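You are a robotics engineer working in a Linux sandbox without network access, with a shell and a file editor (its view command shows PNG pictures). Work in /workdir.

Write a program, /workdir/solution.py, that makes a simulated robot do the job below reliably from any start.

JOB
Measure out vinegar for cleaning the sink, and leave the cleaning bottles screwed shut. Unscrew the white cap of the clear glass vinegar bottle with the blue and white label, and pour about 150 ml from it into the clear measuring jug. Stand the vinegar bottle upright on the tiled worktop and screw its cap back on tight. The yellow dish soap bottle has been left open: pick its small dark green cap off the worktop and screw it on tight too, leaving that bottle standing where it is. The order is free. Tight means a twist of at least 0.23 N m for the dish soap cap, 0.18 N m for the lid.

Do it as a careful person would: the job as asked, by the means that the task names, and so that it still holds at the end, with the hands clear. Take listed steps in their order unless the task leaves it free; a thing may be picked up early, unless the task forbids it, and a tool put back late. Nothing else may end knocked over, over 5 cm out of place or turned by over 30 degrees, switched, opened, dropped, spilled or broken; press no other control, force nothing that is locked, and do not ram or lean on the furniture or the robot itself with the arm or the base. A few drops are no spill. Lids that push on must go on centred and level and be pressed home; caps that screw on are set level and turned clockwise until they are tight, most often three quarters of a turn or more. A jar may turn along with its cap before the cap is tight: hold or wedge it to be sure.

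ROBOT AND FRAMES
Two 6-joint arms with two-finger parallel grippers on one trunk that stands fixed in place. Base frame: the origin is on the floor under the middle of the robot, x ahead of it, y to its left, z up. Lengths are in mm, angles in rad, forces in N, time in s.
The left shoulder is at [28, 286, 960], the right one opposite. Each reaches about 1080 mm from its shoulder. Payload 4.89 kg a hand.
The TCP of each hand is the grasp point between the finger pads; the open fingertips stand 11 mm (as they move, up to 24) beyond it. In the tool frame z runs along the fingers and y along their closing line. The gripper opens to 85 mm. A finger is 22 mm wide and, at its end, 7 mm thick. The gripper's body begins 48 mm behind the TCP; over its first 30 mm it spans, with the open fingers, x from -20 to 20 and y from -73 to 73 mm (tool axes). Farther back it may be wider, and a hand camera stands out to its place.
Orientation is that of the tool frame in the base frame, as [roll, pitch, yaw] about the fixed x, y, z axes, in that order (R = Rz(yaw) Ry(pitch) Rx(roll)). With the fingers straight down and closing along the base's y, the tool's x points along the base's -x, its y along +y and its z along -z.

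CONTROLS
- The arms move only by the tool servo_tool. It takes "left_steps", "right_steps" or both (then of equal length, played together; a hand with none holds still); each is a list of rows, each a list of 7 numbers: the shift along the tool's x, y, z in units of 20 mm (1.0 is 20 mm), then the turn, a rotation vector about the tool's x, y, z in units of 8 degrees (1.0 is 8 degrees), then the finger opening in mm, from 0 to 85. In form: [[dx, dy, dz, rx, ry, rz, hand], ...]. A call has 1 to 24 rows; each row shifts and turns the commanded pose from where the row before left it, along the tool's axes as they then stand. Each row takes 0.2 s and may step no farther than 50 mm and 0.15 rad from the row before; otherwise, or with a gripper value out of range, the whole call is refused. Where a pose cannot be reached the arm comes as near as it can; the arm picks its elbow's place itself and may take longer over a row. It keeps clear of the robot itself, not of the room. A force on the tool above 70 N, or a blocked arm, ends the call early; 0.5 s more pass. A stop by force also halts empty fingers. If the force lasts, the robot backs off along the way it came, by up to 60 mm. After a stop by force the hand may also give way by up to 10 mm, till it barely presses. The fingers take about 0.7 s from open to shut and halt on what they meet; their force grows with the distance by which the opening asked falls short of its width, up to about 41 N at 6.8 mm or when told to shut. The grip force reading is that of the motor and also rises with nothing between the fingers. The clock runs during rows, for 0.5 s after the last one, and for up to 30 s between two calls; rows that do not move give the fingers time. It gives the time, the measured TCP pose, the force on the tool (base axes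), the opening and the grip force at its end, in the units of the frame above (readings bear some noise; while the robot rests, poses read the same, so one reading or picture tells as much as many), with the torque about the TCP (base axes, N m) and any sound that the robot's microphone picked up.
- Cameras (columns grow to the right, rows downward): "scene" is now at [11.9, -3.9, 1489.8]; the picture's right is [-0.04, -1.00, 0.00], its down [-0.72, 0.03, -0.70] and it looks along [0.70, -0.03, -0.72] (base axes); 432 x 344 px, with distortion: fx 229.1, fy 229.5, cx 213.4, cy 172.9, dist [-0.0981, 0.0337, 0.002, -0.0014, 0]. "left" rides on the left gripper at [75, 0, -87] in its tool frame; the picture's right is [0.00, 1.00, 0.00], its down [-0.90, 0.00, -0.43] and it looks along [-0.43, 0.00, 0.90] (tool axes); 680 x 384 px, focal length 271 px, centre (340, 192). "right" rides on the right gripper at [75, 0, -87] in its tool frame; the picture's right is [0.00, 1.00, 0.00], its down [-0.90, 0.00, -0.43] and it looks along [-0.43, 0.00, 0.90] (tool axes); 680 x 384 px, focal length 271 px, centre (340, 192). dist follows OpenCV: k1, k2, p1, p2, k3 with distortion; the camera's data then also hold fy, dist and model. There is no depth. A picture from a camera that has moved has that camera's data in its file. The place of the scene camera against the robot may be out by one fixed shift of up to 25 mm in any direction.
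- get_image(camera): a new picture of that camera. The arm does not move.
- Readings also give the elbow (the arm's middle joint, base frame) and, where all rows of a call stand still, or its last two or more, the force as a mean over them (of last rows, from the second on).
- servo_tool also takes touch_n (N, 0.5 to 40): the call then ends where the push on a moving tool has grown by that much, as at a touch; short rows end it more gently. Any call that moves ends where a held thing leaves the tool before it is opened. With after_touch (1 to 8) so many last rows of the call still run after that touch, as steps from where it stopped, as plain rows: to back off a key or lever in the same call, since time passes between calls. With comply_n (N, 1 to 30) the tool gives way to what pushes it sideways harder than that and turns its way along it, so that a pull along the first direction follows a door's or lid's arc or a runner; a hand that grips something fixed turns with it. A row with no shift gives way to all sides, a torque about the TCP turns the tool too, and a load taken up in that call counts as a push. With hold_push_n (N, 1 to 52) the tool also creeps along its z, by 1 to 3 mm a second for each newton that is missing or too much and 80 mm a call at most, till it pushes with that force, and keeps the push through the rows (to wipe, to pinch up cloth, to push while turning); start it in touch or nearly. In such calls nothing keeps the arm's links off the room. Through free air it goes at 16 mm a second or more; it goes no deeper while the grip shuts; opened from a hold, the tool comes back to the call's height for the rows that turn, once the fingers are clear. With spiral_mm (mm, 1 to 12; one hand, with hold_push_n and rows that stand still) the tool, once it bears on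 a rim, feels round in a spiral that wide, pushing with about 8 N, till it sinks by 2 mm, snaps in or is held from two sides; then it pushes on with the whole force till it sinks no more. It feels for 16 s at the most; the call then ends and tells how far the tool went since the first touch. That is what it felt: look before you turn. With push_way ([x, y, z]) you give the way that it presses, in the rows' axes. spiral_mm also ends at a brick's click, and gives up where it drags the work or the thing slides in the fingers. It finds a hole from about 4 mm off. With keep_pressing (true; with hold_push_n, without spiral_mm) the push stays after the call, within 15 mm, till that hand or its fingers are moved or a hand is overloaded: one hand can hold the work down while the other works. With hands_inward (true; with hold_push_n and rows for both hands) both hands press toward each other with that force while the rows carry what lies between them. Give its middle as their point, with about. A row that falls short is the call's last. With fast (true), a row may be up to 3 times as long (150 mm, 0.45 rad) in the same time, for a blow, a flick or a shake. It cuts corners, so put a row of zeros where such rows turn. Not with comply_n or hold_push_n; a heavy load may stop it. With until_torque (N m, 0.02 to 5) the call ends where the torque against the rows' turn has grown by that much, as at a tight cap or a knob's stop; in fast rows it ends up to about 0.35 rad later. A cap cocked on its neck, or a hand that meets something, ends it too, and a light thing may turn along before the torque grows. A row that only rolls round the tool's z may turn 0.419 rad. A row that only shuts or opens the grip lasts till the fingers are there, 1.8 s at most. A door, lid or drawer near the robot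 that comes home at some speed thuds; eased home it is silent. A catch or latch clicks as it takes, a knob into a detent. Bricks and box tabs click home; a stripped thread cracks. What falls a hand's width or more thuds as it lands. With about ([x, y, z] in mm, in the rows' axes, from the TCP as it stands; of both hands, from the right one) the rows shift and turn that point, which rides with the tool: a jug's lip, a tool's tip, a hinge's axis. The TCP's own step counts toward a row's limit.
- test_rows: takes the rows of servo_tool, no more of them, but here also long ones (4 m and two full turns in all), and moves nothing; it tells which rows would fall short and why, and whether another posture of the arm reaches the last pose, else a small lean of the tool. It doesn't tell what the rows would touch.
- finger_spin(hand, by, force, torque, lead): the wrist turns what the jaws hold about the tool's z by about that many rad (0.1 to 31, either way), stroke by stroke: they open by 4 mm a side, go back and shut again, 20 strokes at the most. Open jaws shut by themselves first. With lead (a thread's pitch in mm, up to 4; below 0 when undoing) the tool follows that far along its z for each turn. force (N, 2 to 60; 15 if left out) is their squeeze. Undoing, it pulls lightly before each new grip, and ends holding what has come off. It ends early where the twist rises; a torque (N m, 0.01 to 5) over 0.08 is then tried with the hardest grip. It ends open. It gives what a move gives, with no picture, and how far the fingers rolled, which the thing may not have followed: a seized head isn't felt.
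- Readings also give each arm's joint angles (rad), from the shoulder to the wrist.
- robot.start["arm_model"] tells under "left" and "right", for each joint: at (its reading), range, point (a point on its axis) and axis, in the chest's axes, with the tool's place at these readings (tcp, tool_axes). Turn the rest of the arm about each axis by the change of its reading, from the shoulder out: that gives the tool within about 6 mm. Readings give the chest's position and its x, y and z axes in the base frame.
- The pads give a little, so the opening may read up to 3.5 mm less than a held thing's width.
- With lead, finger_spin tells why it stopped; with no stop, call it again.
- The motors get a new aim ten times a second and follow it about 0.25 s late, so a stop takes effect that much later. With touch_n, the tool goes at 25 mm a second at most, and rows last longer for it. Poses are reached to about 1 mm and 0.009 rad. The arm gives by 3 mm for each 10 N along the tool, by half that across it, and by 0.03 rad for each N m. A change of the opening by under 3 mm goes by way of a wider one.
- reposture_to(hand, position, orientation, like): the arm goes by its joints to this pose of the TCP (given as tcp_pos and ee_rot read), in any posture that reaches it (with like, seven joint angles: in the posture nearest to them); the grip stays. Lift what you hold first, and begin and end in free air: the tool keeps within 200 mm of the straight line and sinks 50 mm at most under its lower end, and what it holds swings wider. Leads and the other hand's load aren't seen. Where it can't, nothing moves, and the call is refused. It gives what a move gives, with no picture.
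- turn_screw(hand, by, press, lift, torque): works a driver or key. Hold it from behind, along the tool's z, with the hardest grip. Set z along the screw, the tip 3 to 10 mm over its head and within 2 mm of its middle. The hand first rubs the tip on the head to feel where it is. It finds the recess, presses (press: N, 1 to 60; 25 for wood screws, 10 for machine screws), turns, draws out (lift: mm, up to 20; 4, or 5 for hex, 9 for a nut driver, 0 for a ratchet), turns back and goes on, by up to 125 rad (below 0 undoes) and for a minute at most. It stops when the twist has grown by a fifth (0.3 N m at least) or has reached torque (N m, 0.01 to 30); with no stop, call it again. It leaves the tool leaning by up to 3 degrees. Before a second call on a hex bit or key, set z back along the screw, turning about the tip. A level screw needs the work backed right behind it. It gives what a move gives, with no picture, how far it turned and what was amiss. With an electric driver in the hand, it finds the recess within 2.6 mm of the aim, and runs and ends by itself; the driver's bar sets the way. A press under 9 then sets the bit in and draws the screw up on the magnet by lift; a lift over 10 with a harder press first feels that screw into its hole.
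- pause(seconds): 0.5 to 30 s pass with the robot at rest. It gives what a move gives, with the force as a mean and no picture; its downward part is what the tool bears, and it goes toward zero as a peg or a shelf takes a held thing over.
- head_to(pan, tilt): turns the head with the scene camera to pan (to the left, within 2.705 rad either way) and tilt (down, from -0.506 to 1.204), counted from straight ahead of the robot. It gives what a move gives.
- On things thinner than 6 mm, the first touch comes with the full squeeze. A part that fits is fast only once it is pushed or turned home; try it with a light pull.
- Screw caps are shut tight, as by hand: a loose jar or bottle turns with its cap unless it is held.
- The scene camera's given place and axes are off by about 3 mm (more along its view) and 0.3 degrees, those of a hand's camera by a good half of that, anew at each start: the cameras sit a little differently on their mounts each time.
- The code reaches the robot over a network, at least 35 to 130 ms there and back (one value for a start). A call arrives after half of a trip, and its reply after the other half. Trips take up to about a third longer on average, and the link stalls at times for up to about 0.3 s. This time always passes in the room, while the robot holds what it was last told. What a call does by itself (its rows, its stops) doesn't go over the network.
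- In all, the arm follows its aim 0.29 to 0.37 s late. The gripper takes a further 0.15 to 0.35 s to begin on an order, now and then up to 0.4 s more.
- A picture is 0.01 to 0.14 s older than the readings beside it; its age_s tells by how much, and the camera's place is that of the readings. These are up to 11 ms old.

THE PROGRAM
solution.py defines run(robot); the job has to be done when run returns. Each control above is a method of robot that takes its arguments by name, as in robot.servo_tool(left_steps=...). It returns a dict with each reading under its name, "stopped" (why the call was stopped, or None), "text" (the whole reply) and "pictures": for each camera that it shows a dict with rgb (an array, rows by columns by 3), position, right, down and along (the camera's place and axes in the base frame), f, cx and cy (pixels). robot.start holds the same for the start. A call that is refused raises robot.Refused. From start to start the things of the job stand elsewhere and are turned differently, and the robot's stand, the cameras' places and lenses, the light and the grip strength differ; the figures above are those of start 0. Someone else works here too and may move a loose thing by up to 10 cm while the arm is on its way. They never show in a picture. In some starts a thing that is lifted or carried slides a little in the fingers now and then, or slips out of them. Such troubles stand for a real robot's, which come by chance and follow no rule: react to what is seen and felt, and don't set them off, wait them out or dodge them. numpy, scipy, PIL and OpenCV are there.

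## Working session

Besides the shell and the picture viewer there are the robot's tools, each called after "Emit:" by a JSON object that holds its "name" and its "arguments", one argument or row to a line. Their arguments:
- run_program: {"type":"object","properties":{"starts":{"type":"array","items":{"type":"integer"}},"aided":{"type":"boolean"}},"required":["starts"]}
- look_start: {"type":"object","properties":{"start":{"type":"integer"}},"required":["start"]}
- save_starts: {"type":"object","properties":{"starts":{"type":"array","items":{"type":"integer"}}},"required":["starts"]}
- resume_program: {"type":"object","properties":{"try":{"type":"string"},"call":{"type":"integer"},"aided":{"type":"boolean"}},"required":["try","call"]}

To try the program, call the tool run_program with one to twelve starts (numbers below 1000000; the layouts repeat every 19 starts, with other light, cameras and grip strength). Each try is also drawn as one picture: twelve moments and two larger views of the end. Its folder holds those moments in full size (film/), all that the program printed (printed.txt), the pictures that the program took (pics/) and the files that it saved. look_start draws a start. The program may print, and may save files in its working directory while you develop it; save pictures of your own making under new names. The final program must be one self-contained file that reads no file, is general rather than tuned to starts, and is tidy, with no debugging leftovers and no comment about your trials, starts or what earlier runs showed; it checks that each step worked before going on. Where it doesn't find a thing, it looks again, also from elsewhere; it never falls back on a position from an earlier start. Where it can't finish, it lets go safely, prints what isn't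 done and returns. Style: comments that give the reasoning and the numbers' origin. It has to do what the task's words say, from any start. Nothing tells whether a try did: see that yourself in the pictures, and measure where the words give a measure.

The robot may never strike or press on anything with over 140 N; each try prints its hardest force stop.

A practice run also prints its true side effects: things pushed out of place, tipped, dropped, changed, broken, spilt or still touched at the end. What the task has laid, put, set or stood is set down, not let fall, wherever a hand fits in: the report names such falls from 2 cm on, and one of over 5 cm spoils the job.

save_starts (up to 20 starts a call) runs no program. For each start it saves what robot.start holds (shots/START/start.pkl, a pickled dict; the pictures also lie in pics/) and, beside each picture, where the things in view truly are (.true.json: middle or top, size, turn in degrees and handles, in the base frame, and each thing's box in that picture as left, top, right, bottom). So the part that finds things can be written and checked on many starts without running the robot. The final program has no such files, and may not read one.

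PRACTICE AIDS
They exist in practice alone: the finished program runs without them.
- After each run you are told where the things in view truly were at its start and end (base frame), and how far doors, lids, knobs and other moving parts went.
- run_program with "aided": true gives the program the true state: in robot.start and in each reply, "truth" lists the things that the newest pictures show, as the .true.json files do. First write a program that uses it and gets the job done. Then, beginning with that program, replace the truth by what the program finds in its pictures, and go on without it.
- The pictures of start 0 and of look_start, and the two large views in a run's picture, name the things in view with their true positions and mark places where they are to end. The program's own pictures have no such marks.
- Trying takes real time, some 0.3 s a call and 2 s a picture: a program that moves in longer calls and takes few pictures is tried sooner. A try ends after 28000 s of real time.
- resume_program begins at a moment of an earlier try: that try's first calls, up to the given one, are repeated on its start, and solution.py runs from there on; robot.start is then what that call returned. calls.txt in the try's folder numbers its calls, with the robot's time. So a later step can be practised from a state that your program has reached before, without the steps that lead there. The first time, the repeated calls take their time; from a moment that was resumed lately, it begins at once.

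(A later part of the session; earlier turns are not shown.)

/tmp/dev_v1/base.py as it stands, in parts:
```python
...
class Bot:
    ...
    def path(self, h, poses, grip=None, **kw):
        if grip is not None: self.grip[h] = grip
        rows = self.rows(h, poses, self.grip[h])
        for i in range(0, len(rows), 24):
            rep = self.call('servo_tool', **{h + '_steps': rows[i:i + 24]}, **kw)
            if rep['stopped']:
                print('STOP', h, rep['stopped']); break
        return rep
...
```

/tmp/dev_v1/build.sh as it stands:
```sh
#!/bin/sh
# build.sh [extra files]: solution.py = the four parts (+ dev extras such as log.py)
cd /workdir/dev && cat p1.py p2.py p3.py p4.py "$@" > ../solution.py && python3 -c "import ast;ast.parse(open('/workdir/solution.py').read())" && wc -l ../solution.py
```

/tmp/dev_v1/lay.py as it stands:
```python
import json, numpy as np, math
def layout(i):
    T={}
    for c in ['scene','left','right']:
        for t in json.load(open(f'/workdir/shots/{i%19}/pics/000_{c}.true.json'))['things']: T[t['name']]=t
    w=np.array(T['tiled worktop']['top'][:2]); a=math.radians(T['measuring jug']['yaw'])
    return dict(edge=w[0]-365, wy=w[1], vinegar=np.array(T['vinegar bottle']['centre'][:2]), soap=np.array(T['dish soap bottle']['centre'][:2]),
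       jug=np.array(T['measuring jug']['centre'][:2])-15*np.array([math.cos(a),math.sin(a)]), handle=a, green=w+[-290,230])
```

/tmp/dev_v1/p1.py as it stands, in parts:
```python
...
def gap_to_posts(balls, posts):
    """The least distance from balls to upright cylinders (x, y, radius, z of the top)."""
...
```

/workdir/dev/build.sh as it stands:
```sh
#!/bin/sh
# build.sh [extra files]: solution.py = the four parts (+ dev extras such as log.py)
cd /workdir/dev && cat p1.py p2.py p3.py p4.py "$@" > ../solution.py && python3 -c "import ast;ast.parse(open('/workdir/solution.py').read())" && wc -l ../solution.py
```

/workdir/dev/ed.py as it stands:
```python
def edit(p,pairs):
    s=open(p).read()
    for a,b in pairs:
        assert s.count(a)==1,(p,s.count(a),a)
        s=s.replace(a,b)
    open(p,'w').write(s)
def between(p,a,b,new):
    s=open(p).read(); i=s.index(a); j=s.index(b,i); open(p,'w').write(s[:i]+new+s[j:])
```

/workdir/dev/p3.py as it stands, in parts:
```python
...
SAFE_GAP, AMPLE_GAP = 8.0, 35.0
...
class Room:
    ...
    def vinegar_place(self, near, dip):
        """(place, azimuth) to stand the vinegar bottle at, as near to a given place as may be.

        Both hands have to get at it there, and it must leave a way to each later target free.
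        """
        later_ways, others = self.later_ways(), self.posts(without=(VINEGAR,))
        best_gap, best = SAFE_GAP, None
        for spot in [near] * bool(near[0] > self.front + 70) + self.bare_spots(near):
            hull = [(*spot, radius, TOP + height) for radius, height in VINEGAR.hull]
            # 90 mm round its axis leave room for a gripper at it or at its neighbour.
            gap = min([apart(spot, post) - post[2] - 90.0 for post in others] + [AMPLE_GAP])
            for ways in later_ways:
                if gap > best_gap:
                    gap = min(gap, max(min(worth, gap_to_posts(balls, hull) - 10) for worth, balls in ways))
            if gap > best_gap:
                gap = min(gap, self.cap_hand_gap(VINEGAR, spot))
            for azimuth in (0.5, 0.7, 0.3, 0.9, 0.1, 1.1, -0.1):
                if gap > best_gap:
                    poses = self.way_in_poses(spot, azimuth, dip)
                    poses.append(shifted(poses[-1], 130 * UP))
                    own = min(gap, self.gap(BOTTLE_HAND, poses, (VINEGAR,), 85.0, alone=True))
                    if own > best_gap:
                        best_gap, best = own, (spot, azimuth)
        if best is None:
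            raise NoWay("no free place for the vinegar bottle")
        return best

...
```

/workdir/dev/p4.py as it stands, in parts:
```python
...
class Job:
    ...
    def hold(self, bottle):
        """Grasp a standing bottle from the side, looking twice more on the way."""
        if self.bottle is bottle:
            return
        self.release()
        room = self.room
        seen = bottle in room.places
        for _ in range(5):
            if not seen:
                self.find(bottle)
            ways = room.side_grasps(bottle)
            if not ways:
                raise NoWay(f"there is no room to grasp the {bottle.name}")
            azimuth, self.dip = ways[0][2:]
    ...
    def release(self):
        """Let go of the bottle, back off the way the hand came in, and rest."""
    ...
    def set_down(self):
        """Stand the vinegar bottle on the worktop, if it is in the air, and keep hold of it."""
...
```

```bash
cd /workdir; sed -n 330,620p dev/p4.py; cat dev/log.py; cat dev/fake.py
```

```text
        self.weigh(30)
        for _ in range(5):
            if self.poured > WANTED_ML - TOLERANCE_ML:
                self.set_down()
                return
            self.pour(mouth, upright)
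        raise Trouble("the vinegar does not run")

    def weigh(self, seconds):
        """Update the amount poured from the weight that the bottle has lost."""
        weight = self.hands.weigh(BOTTLE_HAND, seconds)
        if weight < 1.5 or not self.grips(BOTTLE_HAND, VINEGAR):
            raise Trouble("the vinegar bottle has slipped from the hand")
        self.full_weight = self.full_weight or weight
        self.poured = (self.full_weight - weight) / NEWTONS_PER_ML

    def pour(self, mouth, upright):
        """Go over the jug and, if it is still there, tilt the bottle step by step, weighing it."""
        hands, room = self.hands, self.room
        jug = room.places[JUG]
        azimuth, side = room.pouring_way(mouth, upright)

        def tilting(start, end, step):
            tilts = np.linspace(start, end, 2 + int(abs(end - start) / step))
            return [room.pouring_pose(jug, azimuth, side, math.radians(t), mouth, upright) for t in tilts]

        sweep = tilting(0, STEEPEST, 10)
        self.go(BOTTLE_HAND, sweep[0])
        self.find(JUG)
        if apart(jug, room.places[JUG]) > MOVED:
            return
        self.make_room(sweep)
        # At 6.5 N the vinegar stands at the label's top and reaches the lip at 85 degrees.
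        tilt = max(self.tilt - 0.5, 80.0 - 20 * max(0.0, self.full_weight - 6.5))
        try:
            stopped = hands.follow(BOTTLE_HAND, tilting(0, tilt, 4) + tilting(tilt, tilt, 1))
            self.eyes.nothing_moved([self.eyes.view(CAP_HAND)])
            while (not stopped and apart(jug, room.places[JUG]) <= MOVED
                   and self.poured < WANTED_ML - 6 and tilt < STEEPEST):
                # Once it runs, a degree more pours 25 ml within 10 s; asking for a degree for
                # each 40 ml that lack comes up to the amount from below.
                running = self.poured > 30
                step = max(0.25, (WANTED_ML - self.poured) / 40) if running else 2.0
                stopped = hands.follow(BOTTLE_HAND, tilting(tilt, tilt + step, 1))
                tilt += step
                self.tilt = max(self.tilt, tilt)
                if running:
                    hands.call("pause", seconds=8)
                self.weigh(15 if running else 3)
        finally:
            lean = math.degrees(math.acos(min(1.0, hands.aim[BOTTLE_HAND][1][2] @ upright[:, 2])))
            hands.follow(BOTTLE_HAND, tilting(lean, 0, 4.5))
        if stopped:
            raise Trouble(f"the {BOTTLE_HAND} arm was stopped: {stopped}")
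        self.weigh(30)

    # ------------------------------------------------------------------------ the cap hand

    def grip_cap(self, cap, pose):
        if self.hands.line(CAP_HAND, pose, step=5, touch_n=5):
            raise Trouble(f"the fingers met something on their way round the {cap.name}")
        self.hands.centre(CAP_HAND, pose)
        self.hands.grip(CAP_HAND, 0)
        self.cap, self.room.load[CAP_HAND] = cap, np.array([[0.0, 0.0, 14.0, 20.0]])
        self.check_cap()
        self.room.places.pop(cap, None)

    def check_cap(self):
        if not self.grips(CAP_HAND, self.cap):
            raise Trouble(f"the {self.cap.name} is not in the fingers")

    def open_cap_hand(self):
        self.hands.grip(CAP_HAND, CAP_OPENING)
        self.cap = self.room.load[CAP_HAND] = None

    def unscrew(self):
        """Take the cap off the held bottle, if it has it on, and keep it in the hand."""
        bottle = self.bottle
        self.hands.opening[CAP_HAND] = CAP_OPENING
        if self.look_at_top(-WOUND_UP)[0]:
            return
        # The pads then cover the cap but not the collar under it.
        self.grip_cap(bottle.cap, rolled_down(above(self.room.places[bottle], bottle.height + 6), -WOUND_UP))
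        self.not_tight.add(bottle)
        for force in (40, 60, 60):
            if "come off" in self.hands.spin(CAP_HAND, by=-15, force=force, lead=-THREAD_PITCH):
                self.rise(bottle.height + LOOK_RISE)
                self.check_cap()
                return
        raise Trouble(f"the {bottle.cap.name} does not come off")

    def pick_up(self, cap):
        """Pick a cap off the worktop, looking twice more on the way.

        One that has fallen or been moved may have to be fetched from beside a thing, with the
        hand leaning away from it, or be turned over first.
        """
        room = self.room
        seen = cap in room.places
        for _ in range(7):
            if not seen or room.way_down(room.places[cap], cap)[0] < 20:
                self.release()          # the other arm hides it or is in the way
            if not seen:
                self.find(cap)
            for lean in (0.0, 0.6, -0.6, 0.9):
                gap, axes = room.way_down(room.places[cap], cap, lean)
                if gap > SAFE_GAP:
                    break
            else:
                raise NoWay(f"there is no room to pick up the {cap.name}")
            for height in (OVER_ALL, HOVER):
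                self.go(CAP_HAND, (above(room.places[cap], height), axes), without=(cap,))
                view = self.eyes.view(CAP_HAND)
                seen, as_planned = self.confirm(cap, view)
                if not as_planned:
                    break
            else:
                upside_down = self.eyes.upside_down(cap, view)
                if not (upside_down and self.turn_over(cap)):
                    self.grip_cap(cap, (above(room.places[cap], skimming_height(axes)), axes))
                    self.rise(HOVER)
                    self.check_cap()
                    if not upside_down and not lean:
                        return
                    self.lay_down(for_turning=upside_down)
        raise Trouble(f"the {cap.name} cannot be picked up")

    def turn_over(self, cap):
        """Tip a cap onto its side and from there onto its rim. Tells if there was room for that."""
        self.release()
        yaw = self.room.turning_yaw(self.room.places[cap], cap)
        if yaw is None:
            return False
        flat, on_side = cap.height / 2, cap.width / 2
        first, second = (self.room.quarter_turn(self.room.places[cap], yaw, heights)
                         for heights in ((flat, on_side), (on_side, flat)))
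        self.go(CAP_HAND, shifted(first[0], 40 * UP), without=(cap,))
        # While the hand swings back, its fingers stay close by the cap, so that it can't roll off.
        for way_there, turn in (([], first), (second[-2:0:-1], second)):
            for poses, opening in ((way_there + turn[:1], 0), (turn[1:], cap.width + 8)):
                if self.hands.follow(CAP_HAND, poses[:-1]) or self.hands.line(CAP_HAND, poses[-1], step=4):
                    raise Trouble(f"the hand was stopped while it turned the {cap.name} over")
                self.hands.grip(CAP_HAND, opening)
        self.open_cap_hand()
        self.rise(HOVER)
        return True

    def lay_down(self, keep_free=(), for_turning=False):
        """Set the held cap, if there is one, on a free spot of the worktop."""
        cap = self.cap
        if cap is None:
            return
        lean = round(math.asin(self.hands.aim[CAP_HAND][1][2, 0]), 1)
        place, axes = self.room.cap_place(cap, lean, keep_free, for_turning)
        self.go(CAP_HAND, (above(place, 45), axes))
        if not self.hands.line(CAP_HAND, (above(place, 10), axes), step=2, touch_n=4):
            raise Trouble(f"the {cap.name} did not meet the worktop")
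        self.check_cap()
        self.open_cap_hand()
        self.room.places[cap] = place
        self.rise(HOVER)

    def seat_cap(self):
        """Set the held cap over the held bottle's neck, down to the thread."""
        hands, bottle, cap = self.hands, self.bottle, self.cap
        is_open, view = self.look_at_top(WOUND_UP)
        self.check_cap()
        if not is_open:
            raise Trouble(f"the mouth of the {bottle.name} is not to be seen")
        on_rim = rolled_down(above(self.room.places[bottle], bottle.height + self.eyes.cap_reach(cap, view)), WOUND_UP)
        self.move(CAP_HAND, shifted(on_rim, 7 * UP), step=15)
        hands.centre(CAP_HAND, shifted(on_rim, 7 * UP))
        if not hands.line(CAP_HAND, shifted(on_rim, -(cap.depth + 8) * UP), step=2, touch_n=4):
            raise Trouble(f"the {cap.name} did not meet the neck")
        # A cap that has caught on the rim is pressed; if that won't do, it feels round for the neck.
        for feeling in ({}, {}, {"spiral_mm": 6}, None):
            if on_rim[0][2] - hands.pose(CAP_HAND)[0][2] > cap.depth / 2:
                return
            if feeling is not None:
                hands.follow(CAP_HAND, [hands.aim[CAP_HAND]] * 8, hold_push_n=8, **feeling)
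        raise Trouble(f"the {cap.name} does not go over the neck")

    def tighten_cap(self):
        """Turn the seated cap clockwise till it is tight, let go and see that it is on."""
        hands, bottle, cap = self.hands, self.bottle, self.cap
        # The first 5.3 rad go in one grip, so that the fingers never open on a loose cap.
        for _ in range(2):
            point, axes = hands.aim[CAP_HAND]
            snug = hands.follow(CAP_HAND, [(point, rot(-UP * 0.14 * i) @ axes) for i in range(1, 20)],
                                hold_push_n=4, until_torque=0.15)
            if snug:
                break
        self.check_cap()
        if snug and WOUND_UP - hands.roll(CAP_HAND) < 2.0:
            raise Trouble(f"the {cap.name} jams after less than a third of a turn")
        if not snug and not self.cap_is_fast():
            raise Trouble(f"the thread of the {cap.name} has not taken")
        for _ in range(3):
            if "torque asked" in hands.spin(CAP_HAND, by=12, force=30, lead=THREAD_PITCH, torque=cap.torque):
                break
        else:
            raise Trouble(f"the {cap.name} does not come tight")
        self.open_cap_hand()
        self.rise(bottle.height + LOOK_RISE)
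        if self.eyes.fit_top(bottle, [self.eyes.view(CAP_HAND, masked=False)])[0]:
            raise Trouble(f"the {bottle.name} is still open")
        self.not_tight.discard(bottle)

    def cap_is_fast(self):
        """Try the held cap with a light pull; one that is not fast ends lifted clear of the neck."""
        pose = self.hands.aim[CAP_HAND]
        fast = self.hands.line(CAP_HAND, shifted(pose, 20 * UP), step=2, touch_n=10)
        if fast:
            self.hands.line(CAP_HAND, pose)
        return bool(fast)

    def shut(self, bottle):
        if bottle not in self.not_tight:
            return
        if self.cap is not bottle.cap:
            self.lay_down()
            if bottle.cap not in self.room.places:      # after trouble, it may sit askew on the neck
                self.hold(bottle)
                self.unscrew()
        if self.cap is not bottle.cap:
            self.pick_up(bottle.cap)
        self.hold(bottle)
        self.seat_cap()
        self.tighten_cap()
        self.step_aside()
        self.release()

    # ------------------------------------------------------------------------ the whole

    def recover(self):
        """After trouble: the bottle stands, a cap is held only if it is free, and a lost one is sought."""
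        cap, point = self.cap, self.hands.aim[CAP_HAND][0]
        if cap is None or not self.grips(CAP_HAND, cap) or self.cap_is_fast():
            self.open_cap_hand()
        if point[2] < TOP + OVER_ALL:
            self.rise(point[2] - TOP + 45)      # off a neck or the worktop
        if self.taken_from is not None and not self.grips(BOTTLE_HAND, VINEGAR):
            self.taken_from = self.room.load[BOTTLE_HAND] = None
            self.room.places[VINEGAR] = self.hands.pose(BOTTLE_HAND)[0][:2]
        self.release()
        if cap is not self.cap:
            self.search(cap, lost_at=point[:2])

    def let_go(self):
        self.recover()
        self.lay_down()
        self.step_aside()

    def attempt(self, task, tries):
        """Run a task, recovering before each further try. Tells if it came to its end."""
        for again in range(tries):
            try:
                if again:
                    self.recover()
                task()
                return True
            except (Trouble, self.robot.Refused) as trouble:
                print(f"Trouble: {trouble}")
        return False

    def run(self):
        if self.attempt(self.survey, 1):
            # The vinegar comes first, as it can then be stood out of the way to the soap bottle.
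            for task in (self.measure_vinegar, lambda: self.shut(VINEGAR), lambda: self.shut(SOAP)):
                if not self.attempt(task, 3):
                    self.attempt(self.recover, 2)
            self.attempt(self.let_go, 2)
        undone = [f"the {bottle.name} is not screwed shut" for bottle in self.not_tight]
        if abs(self.poured - WANTED_ML) > 2 * TOLERANCE_ML:
            undone.append(f"the jug has not got {WANTED_ML:.0f} ml of vinegar")
        undone += [f"the {thing.name} is still in the hand" for thing in (self.bottle, self.cap) if thing]
        print(f"Poured {self.poured:.0f} ml by weight.", "Not done: " + "; ".join(undone) if undone else "All done.")


def run(robot):
    Job(robot).run()


# ======== development logging (not part of the final program)
import json, time, traceback
TN = {VINEGAR: 'vinegar bottle', SOAP: 'dish soap bottle', JUG: 'measuring jug', GREEN_CAP: 'dish soap cap', WHITE_CAP: 'lid'}
HOOKS = []
def run(robot):
    job = Job(robot); h = job.hands; truth = {}; S = dict(n=0, tag='start'); log = open('looks.jsonl', 'w')
    def tp(th):
        t = truth.get(TN[th])
        if not t: return None
        p = np.array(t['centre'][:2], float)
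        return p - 15 * heading(math.radians(t['yaw']))[:2] if th is JUG else p
    def note(rep):
        for t in rep.get('truth') or []:
            old = truth.get(t['name'])
            if old and 'foot_top_z' in t and old['foot_top_z'][0] < 908 and t['foot_top_z'][0] < 908 and apart(old['centre'], t['centre']) > 8:
                print('MOVED', S['n'], t['name'], old['centre'], t['centre'])
            truth[t['name']] = t
    note(robot.start); call = h.call
    def logged(control, **kw):
        rep = call(control, **kw); S['n'] += 1; note(rep)
        extra = [l for l in rep['text'].split('\n') if not l.startswith(('left_', 'right_', 'left joints', 'right joints', 'chest', 'head', 'time_s', 'taken'))]
        if extra: print('   >>', S['n'], h.reading['time_s'], control, [e[:100] for e in extra])
        if control == 'get_image':
            log.write(json.dumps(dict(tag=S['tag'], cam=kw['camera'], n=S['n'], truth=truth, pose={k: [x.tolist() for x in h.pose(k)] for k in OTHER}, width={k: h.width(k) for k in OTHER},
                places={t.name: list(map(float, p)) for t, p in job.room.places.items()})) + '\n'); log.flush()
        return rep
    h.call = logged
    def wrap(obj, name, after=None, tag=False):
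        f = getattr(obj, name)
        def g(*a, **k):
            old = S['tag']
            if tag:
                S['tag'] = name + ''.join('_' + TN[x] for x in a if isinstance(x, Thing)); print('==', S['n'], h.reading['time_s'], S['tag'])
            try: r = f(*a, **k)
            finally: S['tag'] = old
            if after: after(r, *a, **k)
            return r
        setattr(obj, name, g)
    for name in 'survey search hold unscrew pour pick_up turn_over lay_down seat_cap tighten_cap recover'.split(): wrap(job, name, tag=True)
    G = globals(); ba = G['best_among']
    def best(*a):
        S['best'] = ba(*a); return S['best']
    G['best_among'] = best
    def loc(r, th, views, anywhere=False, refine=True):
        m, p = S['best']; t = tp(th); k = job.room.places.get(th)
        if refine or k is p: print('  ', 'loc' if refine else 'SHIFTED', S['n'], th.name, len(views), r, round(m, 2), p.round(1), '' if t is None else f'err {(p - t).round(1)}', (job.room.handle and round(math.degrees(job.room.handle)), truth.get(TN[JUG], {}).get('yaw')) if th is JUG else '')
    wrap(job.eyes, 'locate', loc)
    def fit(r, b, views):
        t = tp(b); print('   top', b.name, r[0], np.round(r[1], 1).tolist(), '' if t is None else f'err {(np.mean(r[1], 0) - t).round(1)}', [[round(float(best_near([v], o, r[1][i], 6, 1, o is b.open_top)[0]), 2) for i, v in enumerate(views)] for o in (b.open_top, b.shut_top)])
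    wrap(job.eyes, 'fit_top', fit)
    def reach(r, cap, view):
        t = truth.get(TN[cap]); S['reach'] = r; p, R = h.pose('left')
        print('   reach', r, round(match([view], cap.gripped, (p + r * R[:, 2])[None])[0], 2), t and (R.T @ (np.array(t['centre']) - p) + [0, 0, cap.height / 2]).round(1))
    wrap(job.eyes, 'cap_reach', reach)
    wrap(job, 'seat_cap', lambda r: print('   sunk', round(TOP + job.bottle.height + S['reach'] - h.pose('left')[0][2], 1), (h.pose('left')[0][:2] - job.room.places[job.bottle]).round(1)))
    wrap(job, 'weigh', lambda r, s: print('   weigh', s, round(job.tilt, 1), round(job.poured), job.full_weight))
    wrap(job, 'survey', lambda r: print('   worktop', job.room.front, job.room.left_end, truth.get('tiled worktop', {}).get('top')))
    wrap(h, 'spin', lambda r, *a, **k: print('   roll', h.roll('left'), h.width('left')))
    wrap(job.room, 'side_grasps', lambda r, b, without=(): without or print('   grasp', b.name, np.round(r[:1], 2)))
    wrap(job.room, 'vinegar_place', lambda r, *a: print('   place', r))
    wrap(job.room, 'cap_place', lambda r, *a: print('   capplace', r[0]))
    wrap(job.eyes, 'upside_down', lambda r, cap, v: print('   hollow', r, round(best_near([v], cap.hollow, job.room.places[cap], 1.0, 0.5, True)[0], 2), truth.get(TN[cap], {}).get('tilt')))
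    wrap(job.room, 'pouring_way', lambda r, *a: print('   way', r))
    for hook in HOOKS: hook(job, S, truth)
    t0 = time.process_time()
    try: job.run()
    except Exception: print('CRASH', traceback.format_exc()[-900:])
    print('cpu', round(time.process_time() - t0), 'calls', S['n'], 'time', h.reading['time_s'])
    print(' ' * 2500)
"""logic and planning test without the simulator: fake.py MODE seeds..."""
import sys,time,io,contextlib,traceback; sys.path.insert(0,'/workdir/dev')
exec(''.join(open(f'/workdir/dev/p{i}.py').read() for i in (1,2,3,4)))
from lay import layout
class Robot:
    class Refused(Exception): pass
    start={'pictures':{'left':1,'right':1}}
class World: pass
def trial(seed,mode):
    rng=np.random.default_rng(seed); L=layout(seed); W=World(); front=L['edge']-7; end=L['wy']+703
    P={VINEGAR:L['vinegar'],SOAP:L['soap'],JUG:L['jug'],GREEN_CAP:L['green']}; P={k:np.array(v,float) for k,v in P.items()}
    W.inv=set(); W.open={SOAP}; W.tilt=0; W.carry=0; W.handle=L['handle']; notes=[]
    def ok(th,p):
        if p[0]<front+7+th.width/2+10 or p[0]>front+(310 if th is SOAP else 240): return False
        J=p if th is JUG else P[JUG]
        for o,q in {**P,th:p}.items():
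            if o is not JUG and apart(q,J+83*heading(W.handle)[:2])<o.width/2+25: return False
        return all(apart(p,q)>(th.width+o.width)/2+(10 if isinstance(th,Cap) else 30) for o,q in P.items() if o is not th)
    def scatter(th,at,lo,hi):
        for _ in range(500):
            p=at[:2]+rng.uniform(lo,hi)*heading(rng.uniform(0,7))[:2]
            if ok(th,p): P[th]=p; return
    if mode=='move': th=list(P)[rng.integers(4)]; scatter(th,P[th],50,100); notes.append(th.name)
    W.drop=rng.uniform(0,1500) if mode=='drop' else 1e9
    P0={k.name[:3]:(v-[front,0]).round().tolist() for k,v in P.items()}
    class H(Hands):
        def __init__(s,r):
            s.opening={'left':85.,'right':85.}; s.held={'left':None,'right':None}; s.spun=False
            s.aim={'left':(np.array([433,193,1259.]),down_axes(0)),'right':(np.array([365,-132,1259.]),down_axes(0))}
        def pose(s,h): return s.aim[h]
        def width(s,h): return s.held[h].width-1 if s.held[h] else s.opening[h]
        def roll(s,h): return solve_arm(h,s.aim[h])[0][-1]
        def call(s,*a,**k): pass
        def weigh(s,h,t): return 6.5-max(0,W.tilt-85)*28*NEWTONS_PER_ML
        def reposture(s,h,p): s.aim[h]=p
        def spin(s,h,by,**k):
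            b=s.held['right']
            if by<0: W.open.add(b); s.aim[h]=rolled_down(s.aim[h][0],2.72); return 'come off'
            W.open.discard(b); s.held[h]=None; return 'torque asked'
        def grip(s,h,o):
            s.opening[h]=o; p=s.aim[h][0]
            if o==0:
                if h=='left' and p[2]>1100: s.held[h]=WHITE_CAP
                else:
                    for th in list(P):
                        if apart(P[th],p)<30 and isinstance(th,Cap)==(h=='left'): s.held[h]=th; W.at=P.pop(th)
            elif s.held[h]:
                th=s.held[h]; P[th]=p[:2].copy(); s.held[h]=None
                if h=='left' and s.aim[h][1][2,0]<-.6: W.inv.discard(th); P[th]=W.at; notes.append('q')
        def follow(s,h,poses,**k):
            for p in poses:
                if h=='left' and s.held[h] and p[0][2]>TOP+70:
                    W.carry+=np.linalg.norm(p[0]-s.aim[h][0])
                    if W.carry>W.drop and not k:
                        th=s.held[h]; s.held[h]=None; W.drop=1e9; scatter(th,p[0],0,130); notes.append(('drop',th.name,(P[th]-[front,0]).round().tolist() if th in P else None))
                        if rng.random()<.5: W.inv.add(th)
                        return 'left the tool'
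                if 'until_torque' in k and s.roll(h)<-1.8: return 'torque'
                if 'touch_n' in k and p[0][2]<s.aim[h][0][2]-.1 and s.held[h] and p[0][2]<poses[-1][0][2]+(8 if p[0][2]>1000 else 15): return 'touch'
                s.aim[h]=p
                if h=='right' and s.held[h]: W.tilt=max(W.tilt,math.degrees(math.acos(min(1,p[1][2]@side_axes(0,job.dip)[2]))))
    class E(Eyes):
        def view(s,*a,**k):
            v=World(); v.eye=0; return v
        def locate(s,th,views,anywhere=False,refine=True):
            if th not in P: return False
            if refine: s.room.places[th]=P[th].copy()
            s.room.handle=W.handle; return True
        def fit_top(s,b,views): return b in W.open,[job.hands.aim['right'][0][:2]]*len(views)
        def cap_reach(s,*a): return 22
        def upside_down(s,cap,v): return cap in W.inv
    G=globals(); old=Hands,Eyes; G.update(Hands=H,Eyes=E,find_worktop=lambda v:(front,end)); job=Job(Robot()); G['Hands'],G['Eyes']=old
    hold=job.hold; n=[0]
    def h2(b): n[0]+=job.bottle is not b; hold(b)
    job.hold=h2
    out=io.StringIO(); t=time.time()
    with contextlib.redirect_stdout(out):
        try: job.run()
        except Exception: print('CRASH',traceback.format_exc()[-700:])
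    lines=[l for l in dict.fromkeys(out.getvalue().strip().split('\n')) if 'left the tool' not in l]; good='All done' in lines[-1]
    print(seed,'ok ' if good else 'BAD',f'holds {n[0]} carry {W.carry:.0f} cpu {time.time()-t:.0f}',notes,lines[:-1] if good else (lines,P0,round(W.handle,1),front),flush=True)
if __name__=='__main__':
    for s in range(*map(int,sys.argv[2:])): trial(s,sys.argv[1])
```

```bash
cd /workdir; cat > /tmp/e.py <<'EOF'
import sys; sys.path.insert(0,'dev')
from ed import edit
edit('dev/p3.py',[("""                    gap = min(gap, max(min(worth, gap_to_posts(balls, hull) - 10) for worth, balls in ways))
""","""                    left = max(min(worth, gap_to_posts(balls, hull) - 10) for worth, balls in ways)
                    gap = min(gap, max(left, SAFE_GAP + 1))      # at worst, it has to stand somewhere
"""),
("Both hands have to get at it there, and it must leave a way to each later target free.","Both hands have to get at it there, and it should leave a way to each later target free.")])
edit('dev/p4.py',[("""        if self.bottle is bottle:
            return
        self.release()
""","""        self.set_down()
        if self.bottle is bottle:
            return
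        self.release()
""")])
EOF
python3 /tmp/e.py; export OMP_NUM_THREADS=1; python3 dev/fake.py move 102 103; (python3 dev/fake.py plain 0 19 > /tmp/f1.txt &  python3 dev/fake.py move 103 122 > /tmp/f2.txt; wait); cut -c1-260 /tmp/f1.txt /tmp/f2.txt
```

```text
102 BAD holds 4 carry 1209 cpu 2 ['dish soap bottle'] (['Trouble: there is no room to grasp the dish soap bottle', 'Poured 144 ml by weight. Not done: the dish soap bottle is not screwed shut'], {'vin': [179.0, 161.0], 'dis': [300.0, 354.0], 'mea': [128.0, -231.0], 'gre': [82.0, 250.0]}, -1.8, np.float64(448.0))
0 ok  holds 2 carry 1768 cpu 2 [] []
1 ok  holds 2 carry 1519 cpu 2 [] []
2 ok  holds 2 carry 1618 cpu 1 [] []
3 ok  holds 2 carry 2140 cpu 1 [] []
4 ok  holds 2 carry 1854 cpu 2 [] []
5 ok  holds 2 carry 2000 cpu 2 [] []
6 ok  holds 2 carry 1905 cpu 1 [] []
7 ok  holds 2 carry 1916 cpu 2 [] []
8 ok  holds 2 carry 2026 cpu 2 [] []
9 ok  holds 2 carry 1688 cpu 2 [] []
10 ok  holds 2 carry 1560 cpu 2 [] []
11 ok  holds 2 carry 1869 cpu 2 [] []
12 ok  holds 2 carry 1630 cpu 1 [] []
13 ok  holds 2 carry 1839 cpu 2 [] []
14 ok  holds 2 carry 1734 cpu 2 [] []
15 ok  holds 2 carry 2397 cpu 2 [] []
16 ok  holds 3 carry 1747 cpu 2 [] []
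17 ok  holds 2 carry 1709 cpu 2 [] []
18 ok  holds 2 carry 2194 cpu 2 [] []
103 ok  holds 2 carry 2026 cpu 2 ['measuring jug'] []
104 ok  holds 2 carry 1688 cpu 2 ['measuring jug'] []
105 ok  holds 2 carry 1701 cpu 2 ['dish soap bottle'] []
106 ok  holds 2 carry 1809 cpu 2 ['measuring jug'] []
107 ok  holds 2 carry 1511 cpu 1 ['vinegar bottle'] []
108 ok  holds 2 carry 1675 cpu 2 ['vinegar bottle'] []
109 ok  holds 2 carry 1734 cpu 2 ['measuring jug'] []
110 ok  holds 2 carry 1688 cpu 2 ['measuring jug'] []
111 ok  holds 2 carry 1965 cpu 1 ['dish soap bottle'] []
112 ok  holds 2 carry 1651 cpu 1 ['vinegar bottle'] []
113 BAD holds 4 carry 1192 cpu 3 ['dish soap bottle'] (['Trouble: there is no room to grasp the dish soap bottle', 'Poured 144 ml by weight. Not done: the dish soap bottle is not screwed shut'], {'vin': [185.0, 171.0], 'dis': [273.0, 273.0], 'mea': [78.0, -138
114 ok  holds 2 carry 1775 cpu 2 ['vinegar bottle'] []
115 ok  holds 2 carry 1519 cpu 2 ['measuring jug'] []
116 ok  holds 2 carry 1595 cpu 2 ['vinegar bottle'] []
117 ok  holds 2 carry 2191 cpu 1 ['vinegar bottle'] []
118 ok  holds 2 carry 1552 cpu 1 ['dish soap bottle'] []
119 ok  holds 2 carry 1491 cpu 2 ['dish soap bottle'] []
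120 ok  holds 2 carry 1912 cpu 1 ['dish soap bottle'] []
121 BAD holds 4 carry 1209 cpu 2 ['dish soap bottle'] (['Trouble: there is no room to grasp the dish soap bottle', 'Poured 144 ml by weight. Not done: the dish soap bottle is not screwed shut'], {'vin': [179.0, 161.0], 'dis': [288.0, 361.0], 'mea': [128.0, -23
```

```bash
cd /workdir; dev/build.sh log.py
```

```text
1464 ../solution.py
```

Emit:
{"name": "run_program", "arguments": {
  "starts": [100,101,102,103,104,105,106,107,108,109,110,111]
}}

```text
start 100: the program ran to its end; ended at 507 s after 159 calls; force stops 0; side effects: none; picture: runs/015_start100/film.png
truly, at the start (base frame, mm): vinegar bottle middle [563.0, 29.0, 1019.0], turned 133.0 degrees; measuring jug middle [500.0, -349.0, 975.0], turned -103.0 degrees; tiled worktop top [770.0, -80.0, 903.0], turned -90.0 degrees; dish soap bottle middle [672.0, 68.0, 996.0], turned 97.0 degrees; lid middle [563.0, 29.0, 1130.0], turned 133.0 degrees; dish soap cap middle [480.0, 150.0, 911.0], turned -90.0 degrees
truly, at the end (base frame, mm): vinegar bottle middle [554.0, -131.0, 1019.0], turned 122.0 degrees; measuring jug middle [500.0, -349.0, 975.0], turned -103.0 degrees; tiled worktop top [770.0, -80.0, 903.0], turned -90.0 degrees; dish soap bottle middle [672.0, 67.0, 996.0], turned 98.0 degrees; lid middle [554.0, -131.0, 1131.0], turned 162.0 degrees; kettle lid middle [796.0, 494.0, 1118.0], turned to -0.0 degrees (shut 0.0, open 82.0); kettle switch middle [722.0, 412.0, 941.0], turned to 0.0 degrees (shut 0.0, open 14.0); kettle middle [805.0, 467.0, 1017.0], turned -70.0 degrees; dish soap cap middle [672.0, 67.0, 1084.0], turned 153.0 degrees; kettle base middle [794.0, 497.0, 914.0], turned -70.0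 degrees
truly, parts that move: kettle switch turns from 0 (shut) to 14 (open) degrees: 0 at the start, 0 to 0 on the way, 0 at the end; kettle lid turns from 0 (shut) to 82 (open) degrees: -0 at the start, -0 to -0 on the way, -0 at the end; left low cupboard door turns from 0 (shut) to 108 (open) degrees: 0 at the start, 0 to 0 on the way, 0 at the end; food waste caddy lid turns from 0 (shut) to 108 (open) degrees: -0 at the start, -0 to -0 on the way, -0 at the end

start 101: the program ran to its end; ended at 517 s after 160 calls; force stops 0; side effects: none; picture: runs/015_start101/film.png
truly, at the start (base frame, mm): vinegar bottle middle [514.0, -85.0, 1019.0], turned 104.0 degrees; measuring jug middle [486.0, -301.0, 975.0], turned -122.0 degrees; tiled worktop top [770.0, -30.0, 903.0], turned -90.0 degrees; dish soap bottle middle [656.0, 110.0, 996.0], turned -26.0 degrees; lid middle [514.0, -85.0, 1130.0], turned 104.0 degrees; dish soap cap middle [480.0, 200.0, 911.0], turned -90.0 degrees
truly, at the end (base frame, mm): vinegar bottle middle [558.0, -95.0, 1019.0], turned 92.0 degrees; measuring jug middle [486.0, -301.0, 975.0], turned -122.0 degrees; tiled worktop top [770.0, -30.0, 903.0], turned -90.0 degrees; dish soap bottle middle [657.0, 107.0, 996.0], turned -27.0 degrees; lid middle [558.0, -95.0, 1131.0], turned 146.0 degrees; kettle lid middle [796.0, 544.0, 1118.0], turned to -0.0 degrees (shut 0.0, open 82.0); kettle switch middle [722.0, 462.0, 941.0], turned to 0.0 degrees (shut 0.0, open 14.0); kettle middle [805.0, 517.0, 1017.0], turned -70.0 degrees; dish soap cap middle [657.0, 107.0, 1084.0], turned 152.0 degrees; kettle base middle [794.0, 547.0, 914.0], turned -70.0 degrees
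truly, parts that move: kettle switch turns from 0 (shut) to 14 (open) degrees: 0 at the start, 0 to 0 on the way, 0 at the end; kettle lid turns from 0 (shut) to 82 (open) degrees: -0 at the start, -0 to -0 on the way, -0 at the end; food waste caddy lid turns from 0 (shut) to 108 (open) degrees: -0 at the start, -0 to -0 on the way, -0 at the end

start 102: the program ran to its end; ended at 496 s after 166 calls; force stops 0; side effects: none; picture: runs/015_start102/film.png
truly, at the start (base frame, mm): vinegar bottle middle [627.0, 161.0, 1019.0], turned 174.0 degrees; measuring jug middle [572.0, -245.0, 975.0], turned -105.0 degrees; tiled worktop top [820.0, 20.0, 903.0], turned -90.0 degrees; dish soap bottle middle [679.0, 393.0, 996.0], turned -63.0 degrees; lid middle [627.0, 161.0, 1130.0], turned 174.0 degrees; dish soap cap middle [530.0, 250.0, 911.0], turned -90.0 degrees
truly, at the end (base frame, mm): vinegar bottle middle [641.0, 78.0, 1019.0], turned 167.0 degrees; measuring jug middle [572.0, -245.0, 975.0], turned -105.0 degrees; tiled worktop top [820.0, 20.0, 903.0], turned -90.0 degrees; dish soap bottle middle [681.0, 391.0, 996.0], turned -65.0 degrees; dish soap cap middle [681.0, 391.0, 1084.0], turned 177.0 degrees; kettle lid middle [846.0, 594.0, 1118.0], turned to -0.0 degrees (shut 0.0, open 82.0); kettle switch middle [772.0, 512.0, 941.0], turned to 0.0 degrees (shut 0.0, open 14.0); kettle middle [855.0, 567.0, 1017.0], turned -70.0 degrees; lid middle [641.0, 78.0, 1131.0], turned -160.0 degrees; kettle base middle [844.0, 597.0, 914.0], turned -70.0 degrees
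truly, parts that move: kettle lid turns from 0 (shut) to 82 (open) degrees: -0 at the start, -0 to -0 on the way, -0 at the end; kettle switch turns from 0 (shut) to 14 (open) degrees: 0 at the start, 0 to 0 on the way, 0 at the end; food waste caddy lid turns from 0 (shut) to 108 (open) degrees: -0 at the start, -0 to -0 on the way, -0 at the end

start 103: the program ran to its end; ended at 467 s after 153 calls; force stops 0; side effects: none; picture: runs/015_start103/film.png
truly, at the start (base frame, mm): vinegar bottle middle [505.0, 131.0, 1019.0], turned -51.0 degrees; measuring jug middle [458.0, -203.0, 975.0], turned -106.0 degrees; tiled worktop top [770.0, 20.0, 903.0], turned -90.0 degrees; dish soap bottle middle [631.0, 166.0, 996.0], turned -147.0 degrees; lid middle [505.0, 131.0, 1130.0], turned -51.0 degrees; dish soap cap middle [480.0, 250.0, 911.0], turned -90.0 degrees
truly, at the end (base frame, mm): vinegar bottle middle [597.0, 396.0, 1019.0], turned -29.0 degrees; measuring jug middle [458.0, -203.0, 975.0], turned -106.0 degrees; tiled worktop top [770.0, 20.0, 903.0], turned -90.0 degrees; dish soap bottle middle [633.0, 163.0, 996.0], turned -150.0 degrees; lid middle [597.0, 396.0, 1131.0], turned 97.0 degrees; kettle lid middle [796.0, 594.0, 1118.0], turned to -0.0 degrees (shut 0.0, open 82.0); dish soap cap middle [633.0, 163.0, 1084.0], turned 150.0 degrees; kettle middle [805.0, 567.0, 1017.0], turned -70.0 degrees; kettle base middle [794.0, 597.0, 914.0], turned -70.0 degrees
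truly, parts that move: kettle lid turns from 0 (shut) to 82 (open) degrees: -0 at the start, -0 to -0 on the way, -0 at the end; kettle switch turns from 0 (shut) to 14 (open) degrees: 0 at the start, 0 to 0 on the way, 0 at the end; left low cupboard door turns from 0 (shut) to 108 (open) degrees: 0 at the start, 0 to 0 on the way, 0 at the end; food waste caddy lid turns from 0 (shut) to 108 (open) degrees: -0 at the start, -0 to -0 on the way, -0 at the end

start 104: the program ran to its end; ended at 557 s after 193 calls; force stops 0; side effects: none; picture: runs/015_start104/film.png
truly, at the start (base frame, mm): vinegar bottle middle [554.0, 16.0, 1019.0], turned 41.0 degrees; measuring jug middle [523.0, -327.0, 975.0], turned -2.0 degrees; tiled worktop top [770.0, 20.0, 903.0], turned -90.0 degrees; dish soap bottle middle [589.0, 337.0, 996.0], turned -105.0 degrees; lid middle [554.0, 16.0, 1130.0], turned 41.0 degrees; dish soap cap middle [480.0, 250.0, 911.0], turned -90.0 degrees
truly, at the end (base frame, mm): vinegar bottle middle [557.0, 9.0, 1019.0], turned 42.0 degrees; measuring jug middle [523.0, -327.0, 975.0], turned -2.0 degrees; tiled worktop top [770.0, 20.0, 903.0], turned -90.0 degrees; dish soap bottle middle [592.0, 333.0, 996.0], turned -104.0 degrees; dish soap cap middle [592.0, 333.0, 1084.0], turned 175.0 degrees; kettle lid middle [796.0, 594.0, 1118.0], turned to -0.0 degrees (shut 0.0, open 82.0); kettle switch middle [722.0, 512.0, 941.0], turned to 0.0 degrees (shut 0.0, open 14.0); lid middle [557.0, 9.0, 1131.0], turned 85.0 degrees; kettle middle [805.0, 567.0, 1017.0], turned -70.0 degrees; kettle base middle [794.0, 597.0, 914.0], turned -70.0 degrees
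truly, parts that move: kettle switch turns from 0 (shut) to 14 (open) degrees: 0 at the start, 0 to 0 on the way, 0 at the end; kettle lid turns from 0 (shut) to 82 (open) degrees: -0 at the start, -0 to -0 on the way, -0 at the end; left low cupboard door turns from 0 (shut) to 108 (open) degrees: 0 at the start, 0 to 0 on the way, 0 at the end

start 105: the program ran to its end; ended at 353 s after 160 calls; force stops 1, the hardest at 70 N; side effects: vinegar tipped; spilled 135 ml or g; something was spilt; picture: runs/015_start105/film.png
truly, at the start (base frame, mm): vinegar bottle middle [590.0, 83.0, 1019.0], turned 8.0 degrees; measuring jug middle [547.0, -364.0, 975.0], turned 78.0 degrees; tiled worktop top [820.0, -30.0, 903.0], turned -90.0 degrees; dish soap bottle middle [725.0, 143.0, 996.0], turned -78.0 degrees; lid middle [590.0, 83.0, 1130.0], turned 8.0 degrees; dish soap cap middle [530.0, 200.0, 911.0], turned -90.0 degrees
truly, at the end (base frame, mm): vinegar bottle middle [551.0, -99.0, 936.0], turned 2.0 degrees; measuring jug middle [547.0, -364.0, 975.0], turned 78.0 degrees; tiled worktop top [820.0, -30.0, 903.0], turned -90.0 degrees; dish soap bottle middle [725.0, 143.0, 996.0], turned -78.0 degrees; cereal bowl middle [800.0, -300.0, 937.0], turned -90.0 degrees; rubber sink stopper middle [775.0, -490.0, 917.0], turned -90.0 degrees
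truly, parts that move: kettle switch turns from 0 (shut) to 14 (open) degrees: 0 at the start, 0 to 0 on the way, 0 at the end; kettle lid turns from 0 (shut) to 82 (open) degrees: -0 at the start, -0 to -0 on the way, -0 at the end

start 106: the program ran to its end; ended at 511 s after 159 calls; force stops 0; side effects: none; picture: runs/015_start106/film.png
truly, at the start (base frame, mm): vinegar bottle middle [595.0, 166.0, 1019.0], turned 131.0 degrees; measuring jug middle [566.0, -224.0, 975.0], turned 60.0 degrees; tiled worktop top [870.0, 20.0, 903.0], turned -90.0 degrees; dish soap bottle middle [728.0, 330.0, 996.0], turned -33.0 degrees; lid middle [595.0, 166.0, 1130.0], turned 131.0 degrees; dish soap cap middle [580.0, 250.0, 911.0], turned -90.0 degrees
truly, at the end (base frame, mm): vinegar bottle middle [659.0, -26.0, 1019.0], turned 110.0 degrees; measuring jug middle [566.0, -224.0, 975.0], turned 60.0 degrees; tiled worktop top [870.0, 20.0, 903.0], turned -90.0 degrees; dish soap bottle middle [730.0, 328.0, 996.0], turned -34.0 degrees; dish soap cap middle [730.0, 328.0, 1084.0], turned 152.0 degrees; kettle lid middle [896.0, 594.0, 1118.0], turned to -0.0 degrees (shut 0.0, open 82.0); lid middle [659.0, -26.0, 1131.0], turned 163.0 degrees; kettle switch middle [822.0, 512.0, 941.0], turned to 0.0 degrees (shut 0.0, open 14.0); kettle middle [905.0, 567.0, 1017.0], turned -70.0 degrees; kettle base middle [894.0, 597.0, 914.0], turned -70.0 degrees
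truly, parts that move: kettle lid turns from 0 (shut) to 82 (open) degrees: -0 at the start, -0 to -0 on the way, -0 at the end; kettle switch turns from 0 (shut) to 14 (open) degrees: 0 at the start, 0 to 0 on the way, 0 at the end

start 107: the program ran to its end; ended at 474 s after 158 calls; force stops 0; side effects: none; picture: runs/015_start107/film.png
truly, at the start (base frame, mm): vinegar bottle middle [623.0, -3.0, 1019.0], turned 164.0 degrees; measuring jug middle [591.0, -424.0, 975.0], turned -168.0 degrees; tiled worktop top [870.0, -80.0, 903.0], turned -90.0 degrees; dish soap bottle middle [765.0, 270.0, 996.0], turned -93.0 degrees; lid middle [623.0, -3.0, 1130.0], turned 164.0 degrees; dish soap cap middle [580.0, 150.0, 911.0], turned -90.0 degrees
truly, at the end (base frame, mm): vinegar bottle middle [589.0, 10.0, 1019.0], turned 164.0 degrees; measuring jug middle [591.0, -424.0, 975.0], turned -168.0 degrees; tiled worktop top [870.0, -80.0, 903.0], turned -90.0 degrees; dish soap bottle middle [767.0, 271.0, 996.0], turned -94.0 degrees; dish soap cap middle [767.0, 271.0, 1084.0], turned 170.0 degrees; kettle lid middle [896.0, 494.0, 1118.0], turned to -0.0 degrees (shut 0.0, open 82.0); lid middle [589.0, 10.0, 1131.0], turned -156.0 degrees; kettle switch middle [822.0, 412.0, 941.0], turned to 0.0 degrees (shut 0.0, open 14.0); kettle middle [905.0, 467.0, 1017.0], turned -70.0 degrees; kettle base middle [894.0, 497.0, 914.0], turned -70.0 degrees
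truly, parts that move: kettle switch turns from 0 (shut) to 14 (open) degrees: 0 at the start, 0 to 0 on the way, 0 at the end; kettle lid turns from 0 (shut) to 82 (open) degrees: -0 at the start, -0 to -0 on the way, -0 at the end; food waste caddy lid turns from 0 (shut) to 108 (open) degrees: -0 at the start, -0 to -0 on the way, -0 at the end

start 108: the program ran to its end; ended at 470 s after 157 calls; force stops 0; side effects: none; picture: runs/015_start108/film.png
truly, at the start (base frame, mm): vinegar bottle middle [655.0, -17.0, 1019.0], turned -113.0 degrees; measuring jug middle [545.0, -449.0, 975.0], turned -178.0 degrees; tiled worktop top [820.0, -30.0, 903.0], turned -90.0 degrees; dish soap bottle middle [763.0, 228.0, 996.0], turned 169.0 degrees; dish soap cap middle [530.0, 200.0, 911.0], turned -90.0 degrees; lid middle [655.0, -17.0, 1130.0], turned -113.0 degrees
truly, at the end (base frame, mm): vinegar bottle middle [657.0, -13.0, 1019.0], turned -110.0 degrees; measuring jug middle [545.0, -449.0, 975.0], turned -177.0 degrees; tiled worktop top [820.0, -30.0, 903.0], turned -90.0 degrees; dish soap bottle middle [763.0, 226.0, 996.0], turned 167.0 degrees; kettle lid middle [846.0, 544.0, 1118.0], turned to -0.0 degrees (shut 0.0, open 82.0); dish soap cap middle [763.0, 226.0, 1084.0], turned 163.0 degrees; kettle switch middle [772.0, 462.0, 941.0], turned to 0.0 degrees (shut 0.0, open 14.0); kettle middle [855.0, 517.0, 1017.0], turned -70.0 degrees; lid middle [657.0, -13.0, 1131.0], turned -65.0 degrees; kettle base middle [844.0, 547.0, 914.0], turned -70.0 degrees
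truly, parts that move: food waste caddy lid turns from 0 (shut) to 108 (open) degrees: -0 at the start, -0 to -0 on the way, -0 at the end; kettle switch turns from 0 (shut) to 14 (open) degrees: 0 at the start, 0 to 0 on the way, 0 at the end; top drawer slides from 0 (shut) to 640 (open) mm: 0 at the start, 0 to 0 on the way, 0 at the end; kettle lid turns from 0 (shut) to 82 (open) degrees: -0 at the start, -0 to -0 on the way, -0 at the end

start 109: the program ran to its end; ended at 445 s after 145 calls; force stops 0; side effects: none; picture: runs/015_start109/film.png
truly, at the start (base frame, mm): vinegar bottle middle [524.0, -10.0, 1019.0], turned -97.0 degrees; measuring jug middle [547.0, -460.0, 975.0], turned -165.0 degrees; tiled worktop top [770.0, -30.0, 903.0], turned -90.0 degrees; dish soap bottle middle [690.0, 146.0, 996.0], turned -46.0 degrees; lid middle [524.0, -10.0, 1130.0], turned -97.0 degrees; dish soap cap middle [480.0, 200.0, 911.0], turned -90.0 degrees
truly, at the end (base frame, mm): vinegar bottle middle [488.0, -24.0, 1019.0], turned -98.0 degrees; measuring jug middle [547.0, -460.0, 975.0], turned -165.0 degrees; tiled worktop top [770.0, -30.0, 903.0], turned -90.0 degrees; dish soap bottle middle [694.0, 146.0, 996.0], turned -49.0 degrees; lid middle [488.0, -24.0, 1131.0], turned -60.0 degrees; kettle lid middle [796.0, 544.0, 1118.0], turned to -0.0 degrees (shut 0.0, open 82.0); kettle switch middle [722.0, 462.0, 941.0], turned to 0.0 degrees (shut 0.0, open 14.0); dish soap cap middle [694.0, 146.0, 1084.0], turned 156.0 degrees; kettle middle [805.0, 517.0, 1017.0], turned -70.0 degrees; kettle base middle [794.0, 547.0, 914.0], turned -70.0 degrees
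truly, parts that move: kettle switch turns from 0 (shut) to 14 (open) degrees: 0 at the start, 0 to 0 on the way, 0 at the end; kettle lid turns from 0 (shut) to 82 (open) degrees: -0 at the start, -0 to -0 on the way, -0 at the end; food waste caddy lid turns from 0 (shut) to 108 (open) degrees: -0 at the start, -0 to -0 on the way, -0 at the end; top drawer slides from 0 (shut) to 640 (open) mm: 0 at the start, 0 to 0 on the way, 0 at the end

start 110: the program ran to its end; ended at 483 s after 155 calls; force stops 0; side effects: none; picture: runs/015_start110/film.png
truly, at the start (base frame, mm): vinegar bottle middle [558.0, 75.0, 1019.0], turned 168.0 degrees; measuring jug middle [508.0, -184.0, 975.0], turned -172.0 degrees; tiled worktop top [770.0, -30.0, 903.0], turned -90.0 degrees; dish soap bottle middle [663.0, 163.0, 996.0], turned 110.0 degrees; lid middle [558.0, 75.0, 1130.0], turned 168.0 degrees; dish soap cap middle [480.0, 200.0, 911.0], turned -90.0 degrees
truly, at the end (base frame, mm): vinegar bottle middle [596.0, 323.0, 1019.0], turned 168.0 degrees; measuring jug middle [508.0, -184.0, 975.0], turned -172.0 degrees; tiled worktop top [770.0, -30.0, 903.0], turned -90.0 degrees; dish soap bottle middle [663.0, 162.0, 996.0], turned 108.0 degrees; lid middle [596.0, 323.0, 1131.0], turned -68.0 degrees; kettle lid middle [796.0, 544.0, 1118.0], turned to -0.0 degrees (shut 0.0, open 82.0); dish soap cap middle [663.0, 162.0, 1084.0], turned 158.0 degrees; kettle switch middle [722.0, 462.0, 941.0], turned to 0.0 degrees (shut 0.0, open 14.0); kettle middle [805.0, 517.0, 1017.0], turned -70.0 degrees; kettle base middle [794.0, 547.0, 914.0], turned -70.0 degrees
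truly, parts that move: kettle lid turns from 0 (shut) to 82 (open) degrees: -0 at the start, -0 to -0 on the way, -0 at the end; kettle switch turns from 0 (shut) to 14 (open) degrees: 0 at the start, 0 to 0 on the way, 0 at the end; left low cupboard door turns from 0 (shut) to 108 (open) degrees: 0 at the start, 0 to 0 on the way, 0 at the end; food waste caddy lid turns from 0 (shut) to 108 (open) degrees: -0 at the start, -0 to -0 on the way, -0 at the end

start 111: the program ran to its end; ended at 557 s after 176 calls; force stops 0; side effects: none; picture: runs/015_start111/film.png
truly, at the start (base frame, mm): vinegar bottle middle [566.0, 63.0, 1019.0], turned 41.0 degrees; measuring jug middle [581.0, -78.0, 975.0], turned -13.0 degrees; tiled worktop top [820.0, 20.0, 903.0], turned -90.0 degrees; dish soap bottle middle [680.0, 346.0, 996.0], turned -13.0 degrees; lid middle [566.0, 63.0, 1130.0], turned 41.0 degrees; dish soap cap middle [530.0, 250.0, 911.0], turned -90.0 degrees
truly, at the end (base frame, mm): vinegar bottle middle [543.0, 431.0, 1019.0], turned 82.0 degrees; measuring jug middle [581.0, -78.0, 975.0], turned -13.0 degrees; tiled worktop top [820.0, 20.0, 903.0], turned -90.0 degrees; dish soap bottle middle [682.0, 344.0, 996.0], turned -14.0 degrees; lid middle [543.0, 431.0, 1131.0], turned 121.0 degrees; dish soap cap middle [682.0, 344.0, 1084.0], turned 168.0 degrees; kettle lid middle [846.0, 594.0, 1118.0], turned to -0.0 degrees (shut 0.0, open 82.0); kettle switch middle [772.0, 512.0, 941.0], turned to 0.0 degrees (shut 0.0, open 14.0); kettle middle [855.0, 567.0, 1017.0], turned -70.0 degrees; kettle base middle [844.0, 597.0, 914.0], turned -70.0 degrees
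truly, parts that move: kettle lid turns from 0 (shut) to 82 (open) degrees: -0 at the start, -0 to -0 on the way, -0 at the end; kettle switch turns from 0 (shut) to 14 (open) degrees: 0 at the start, 0 to 0 on the way, 0 at the end; food waste caddy lid turns from 0 (shut) to 108 (open) degrees: -0 at the start, -0 to -0 on the way, -0 at the end
```

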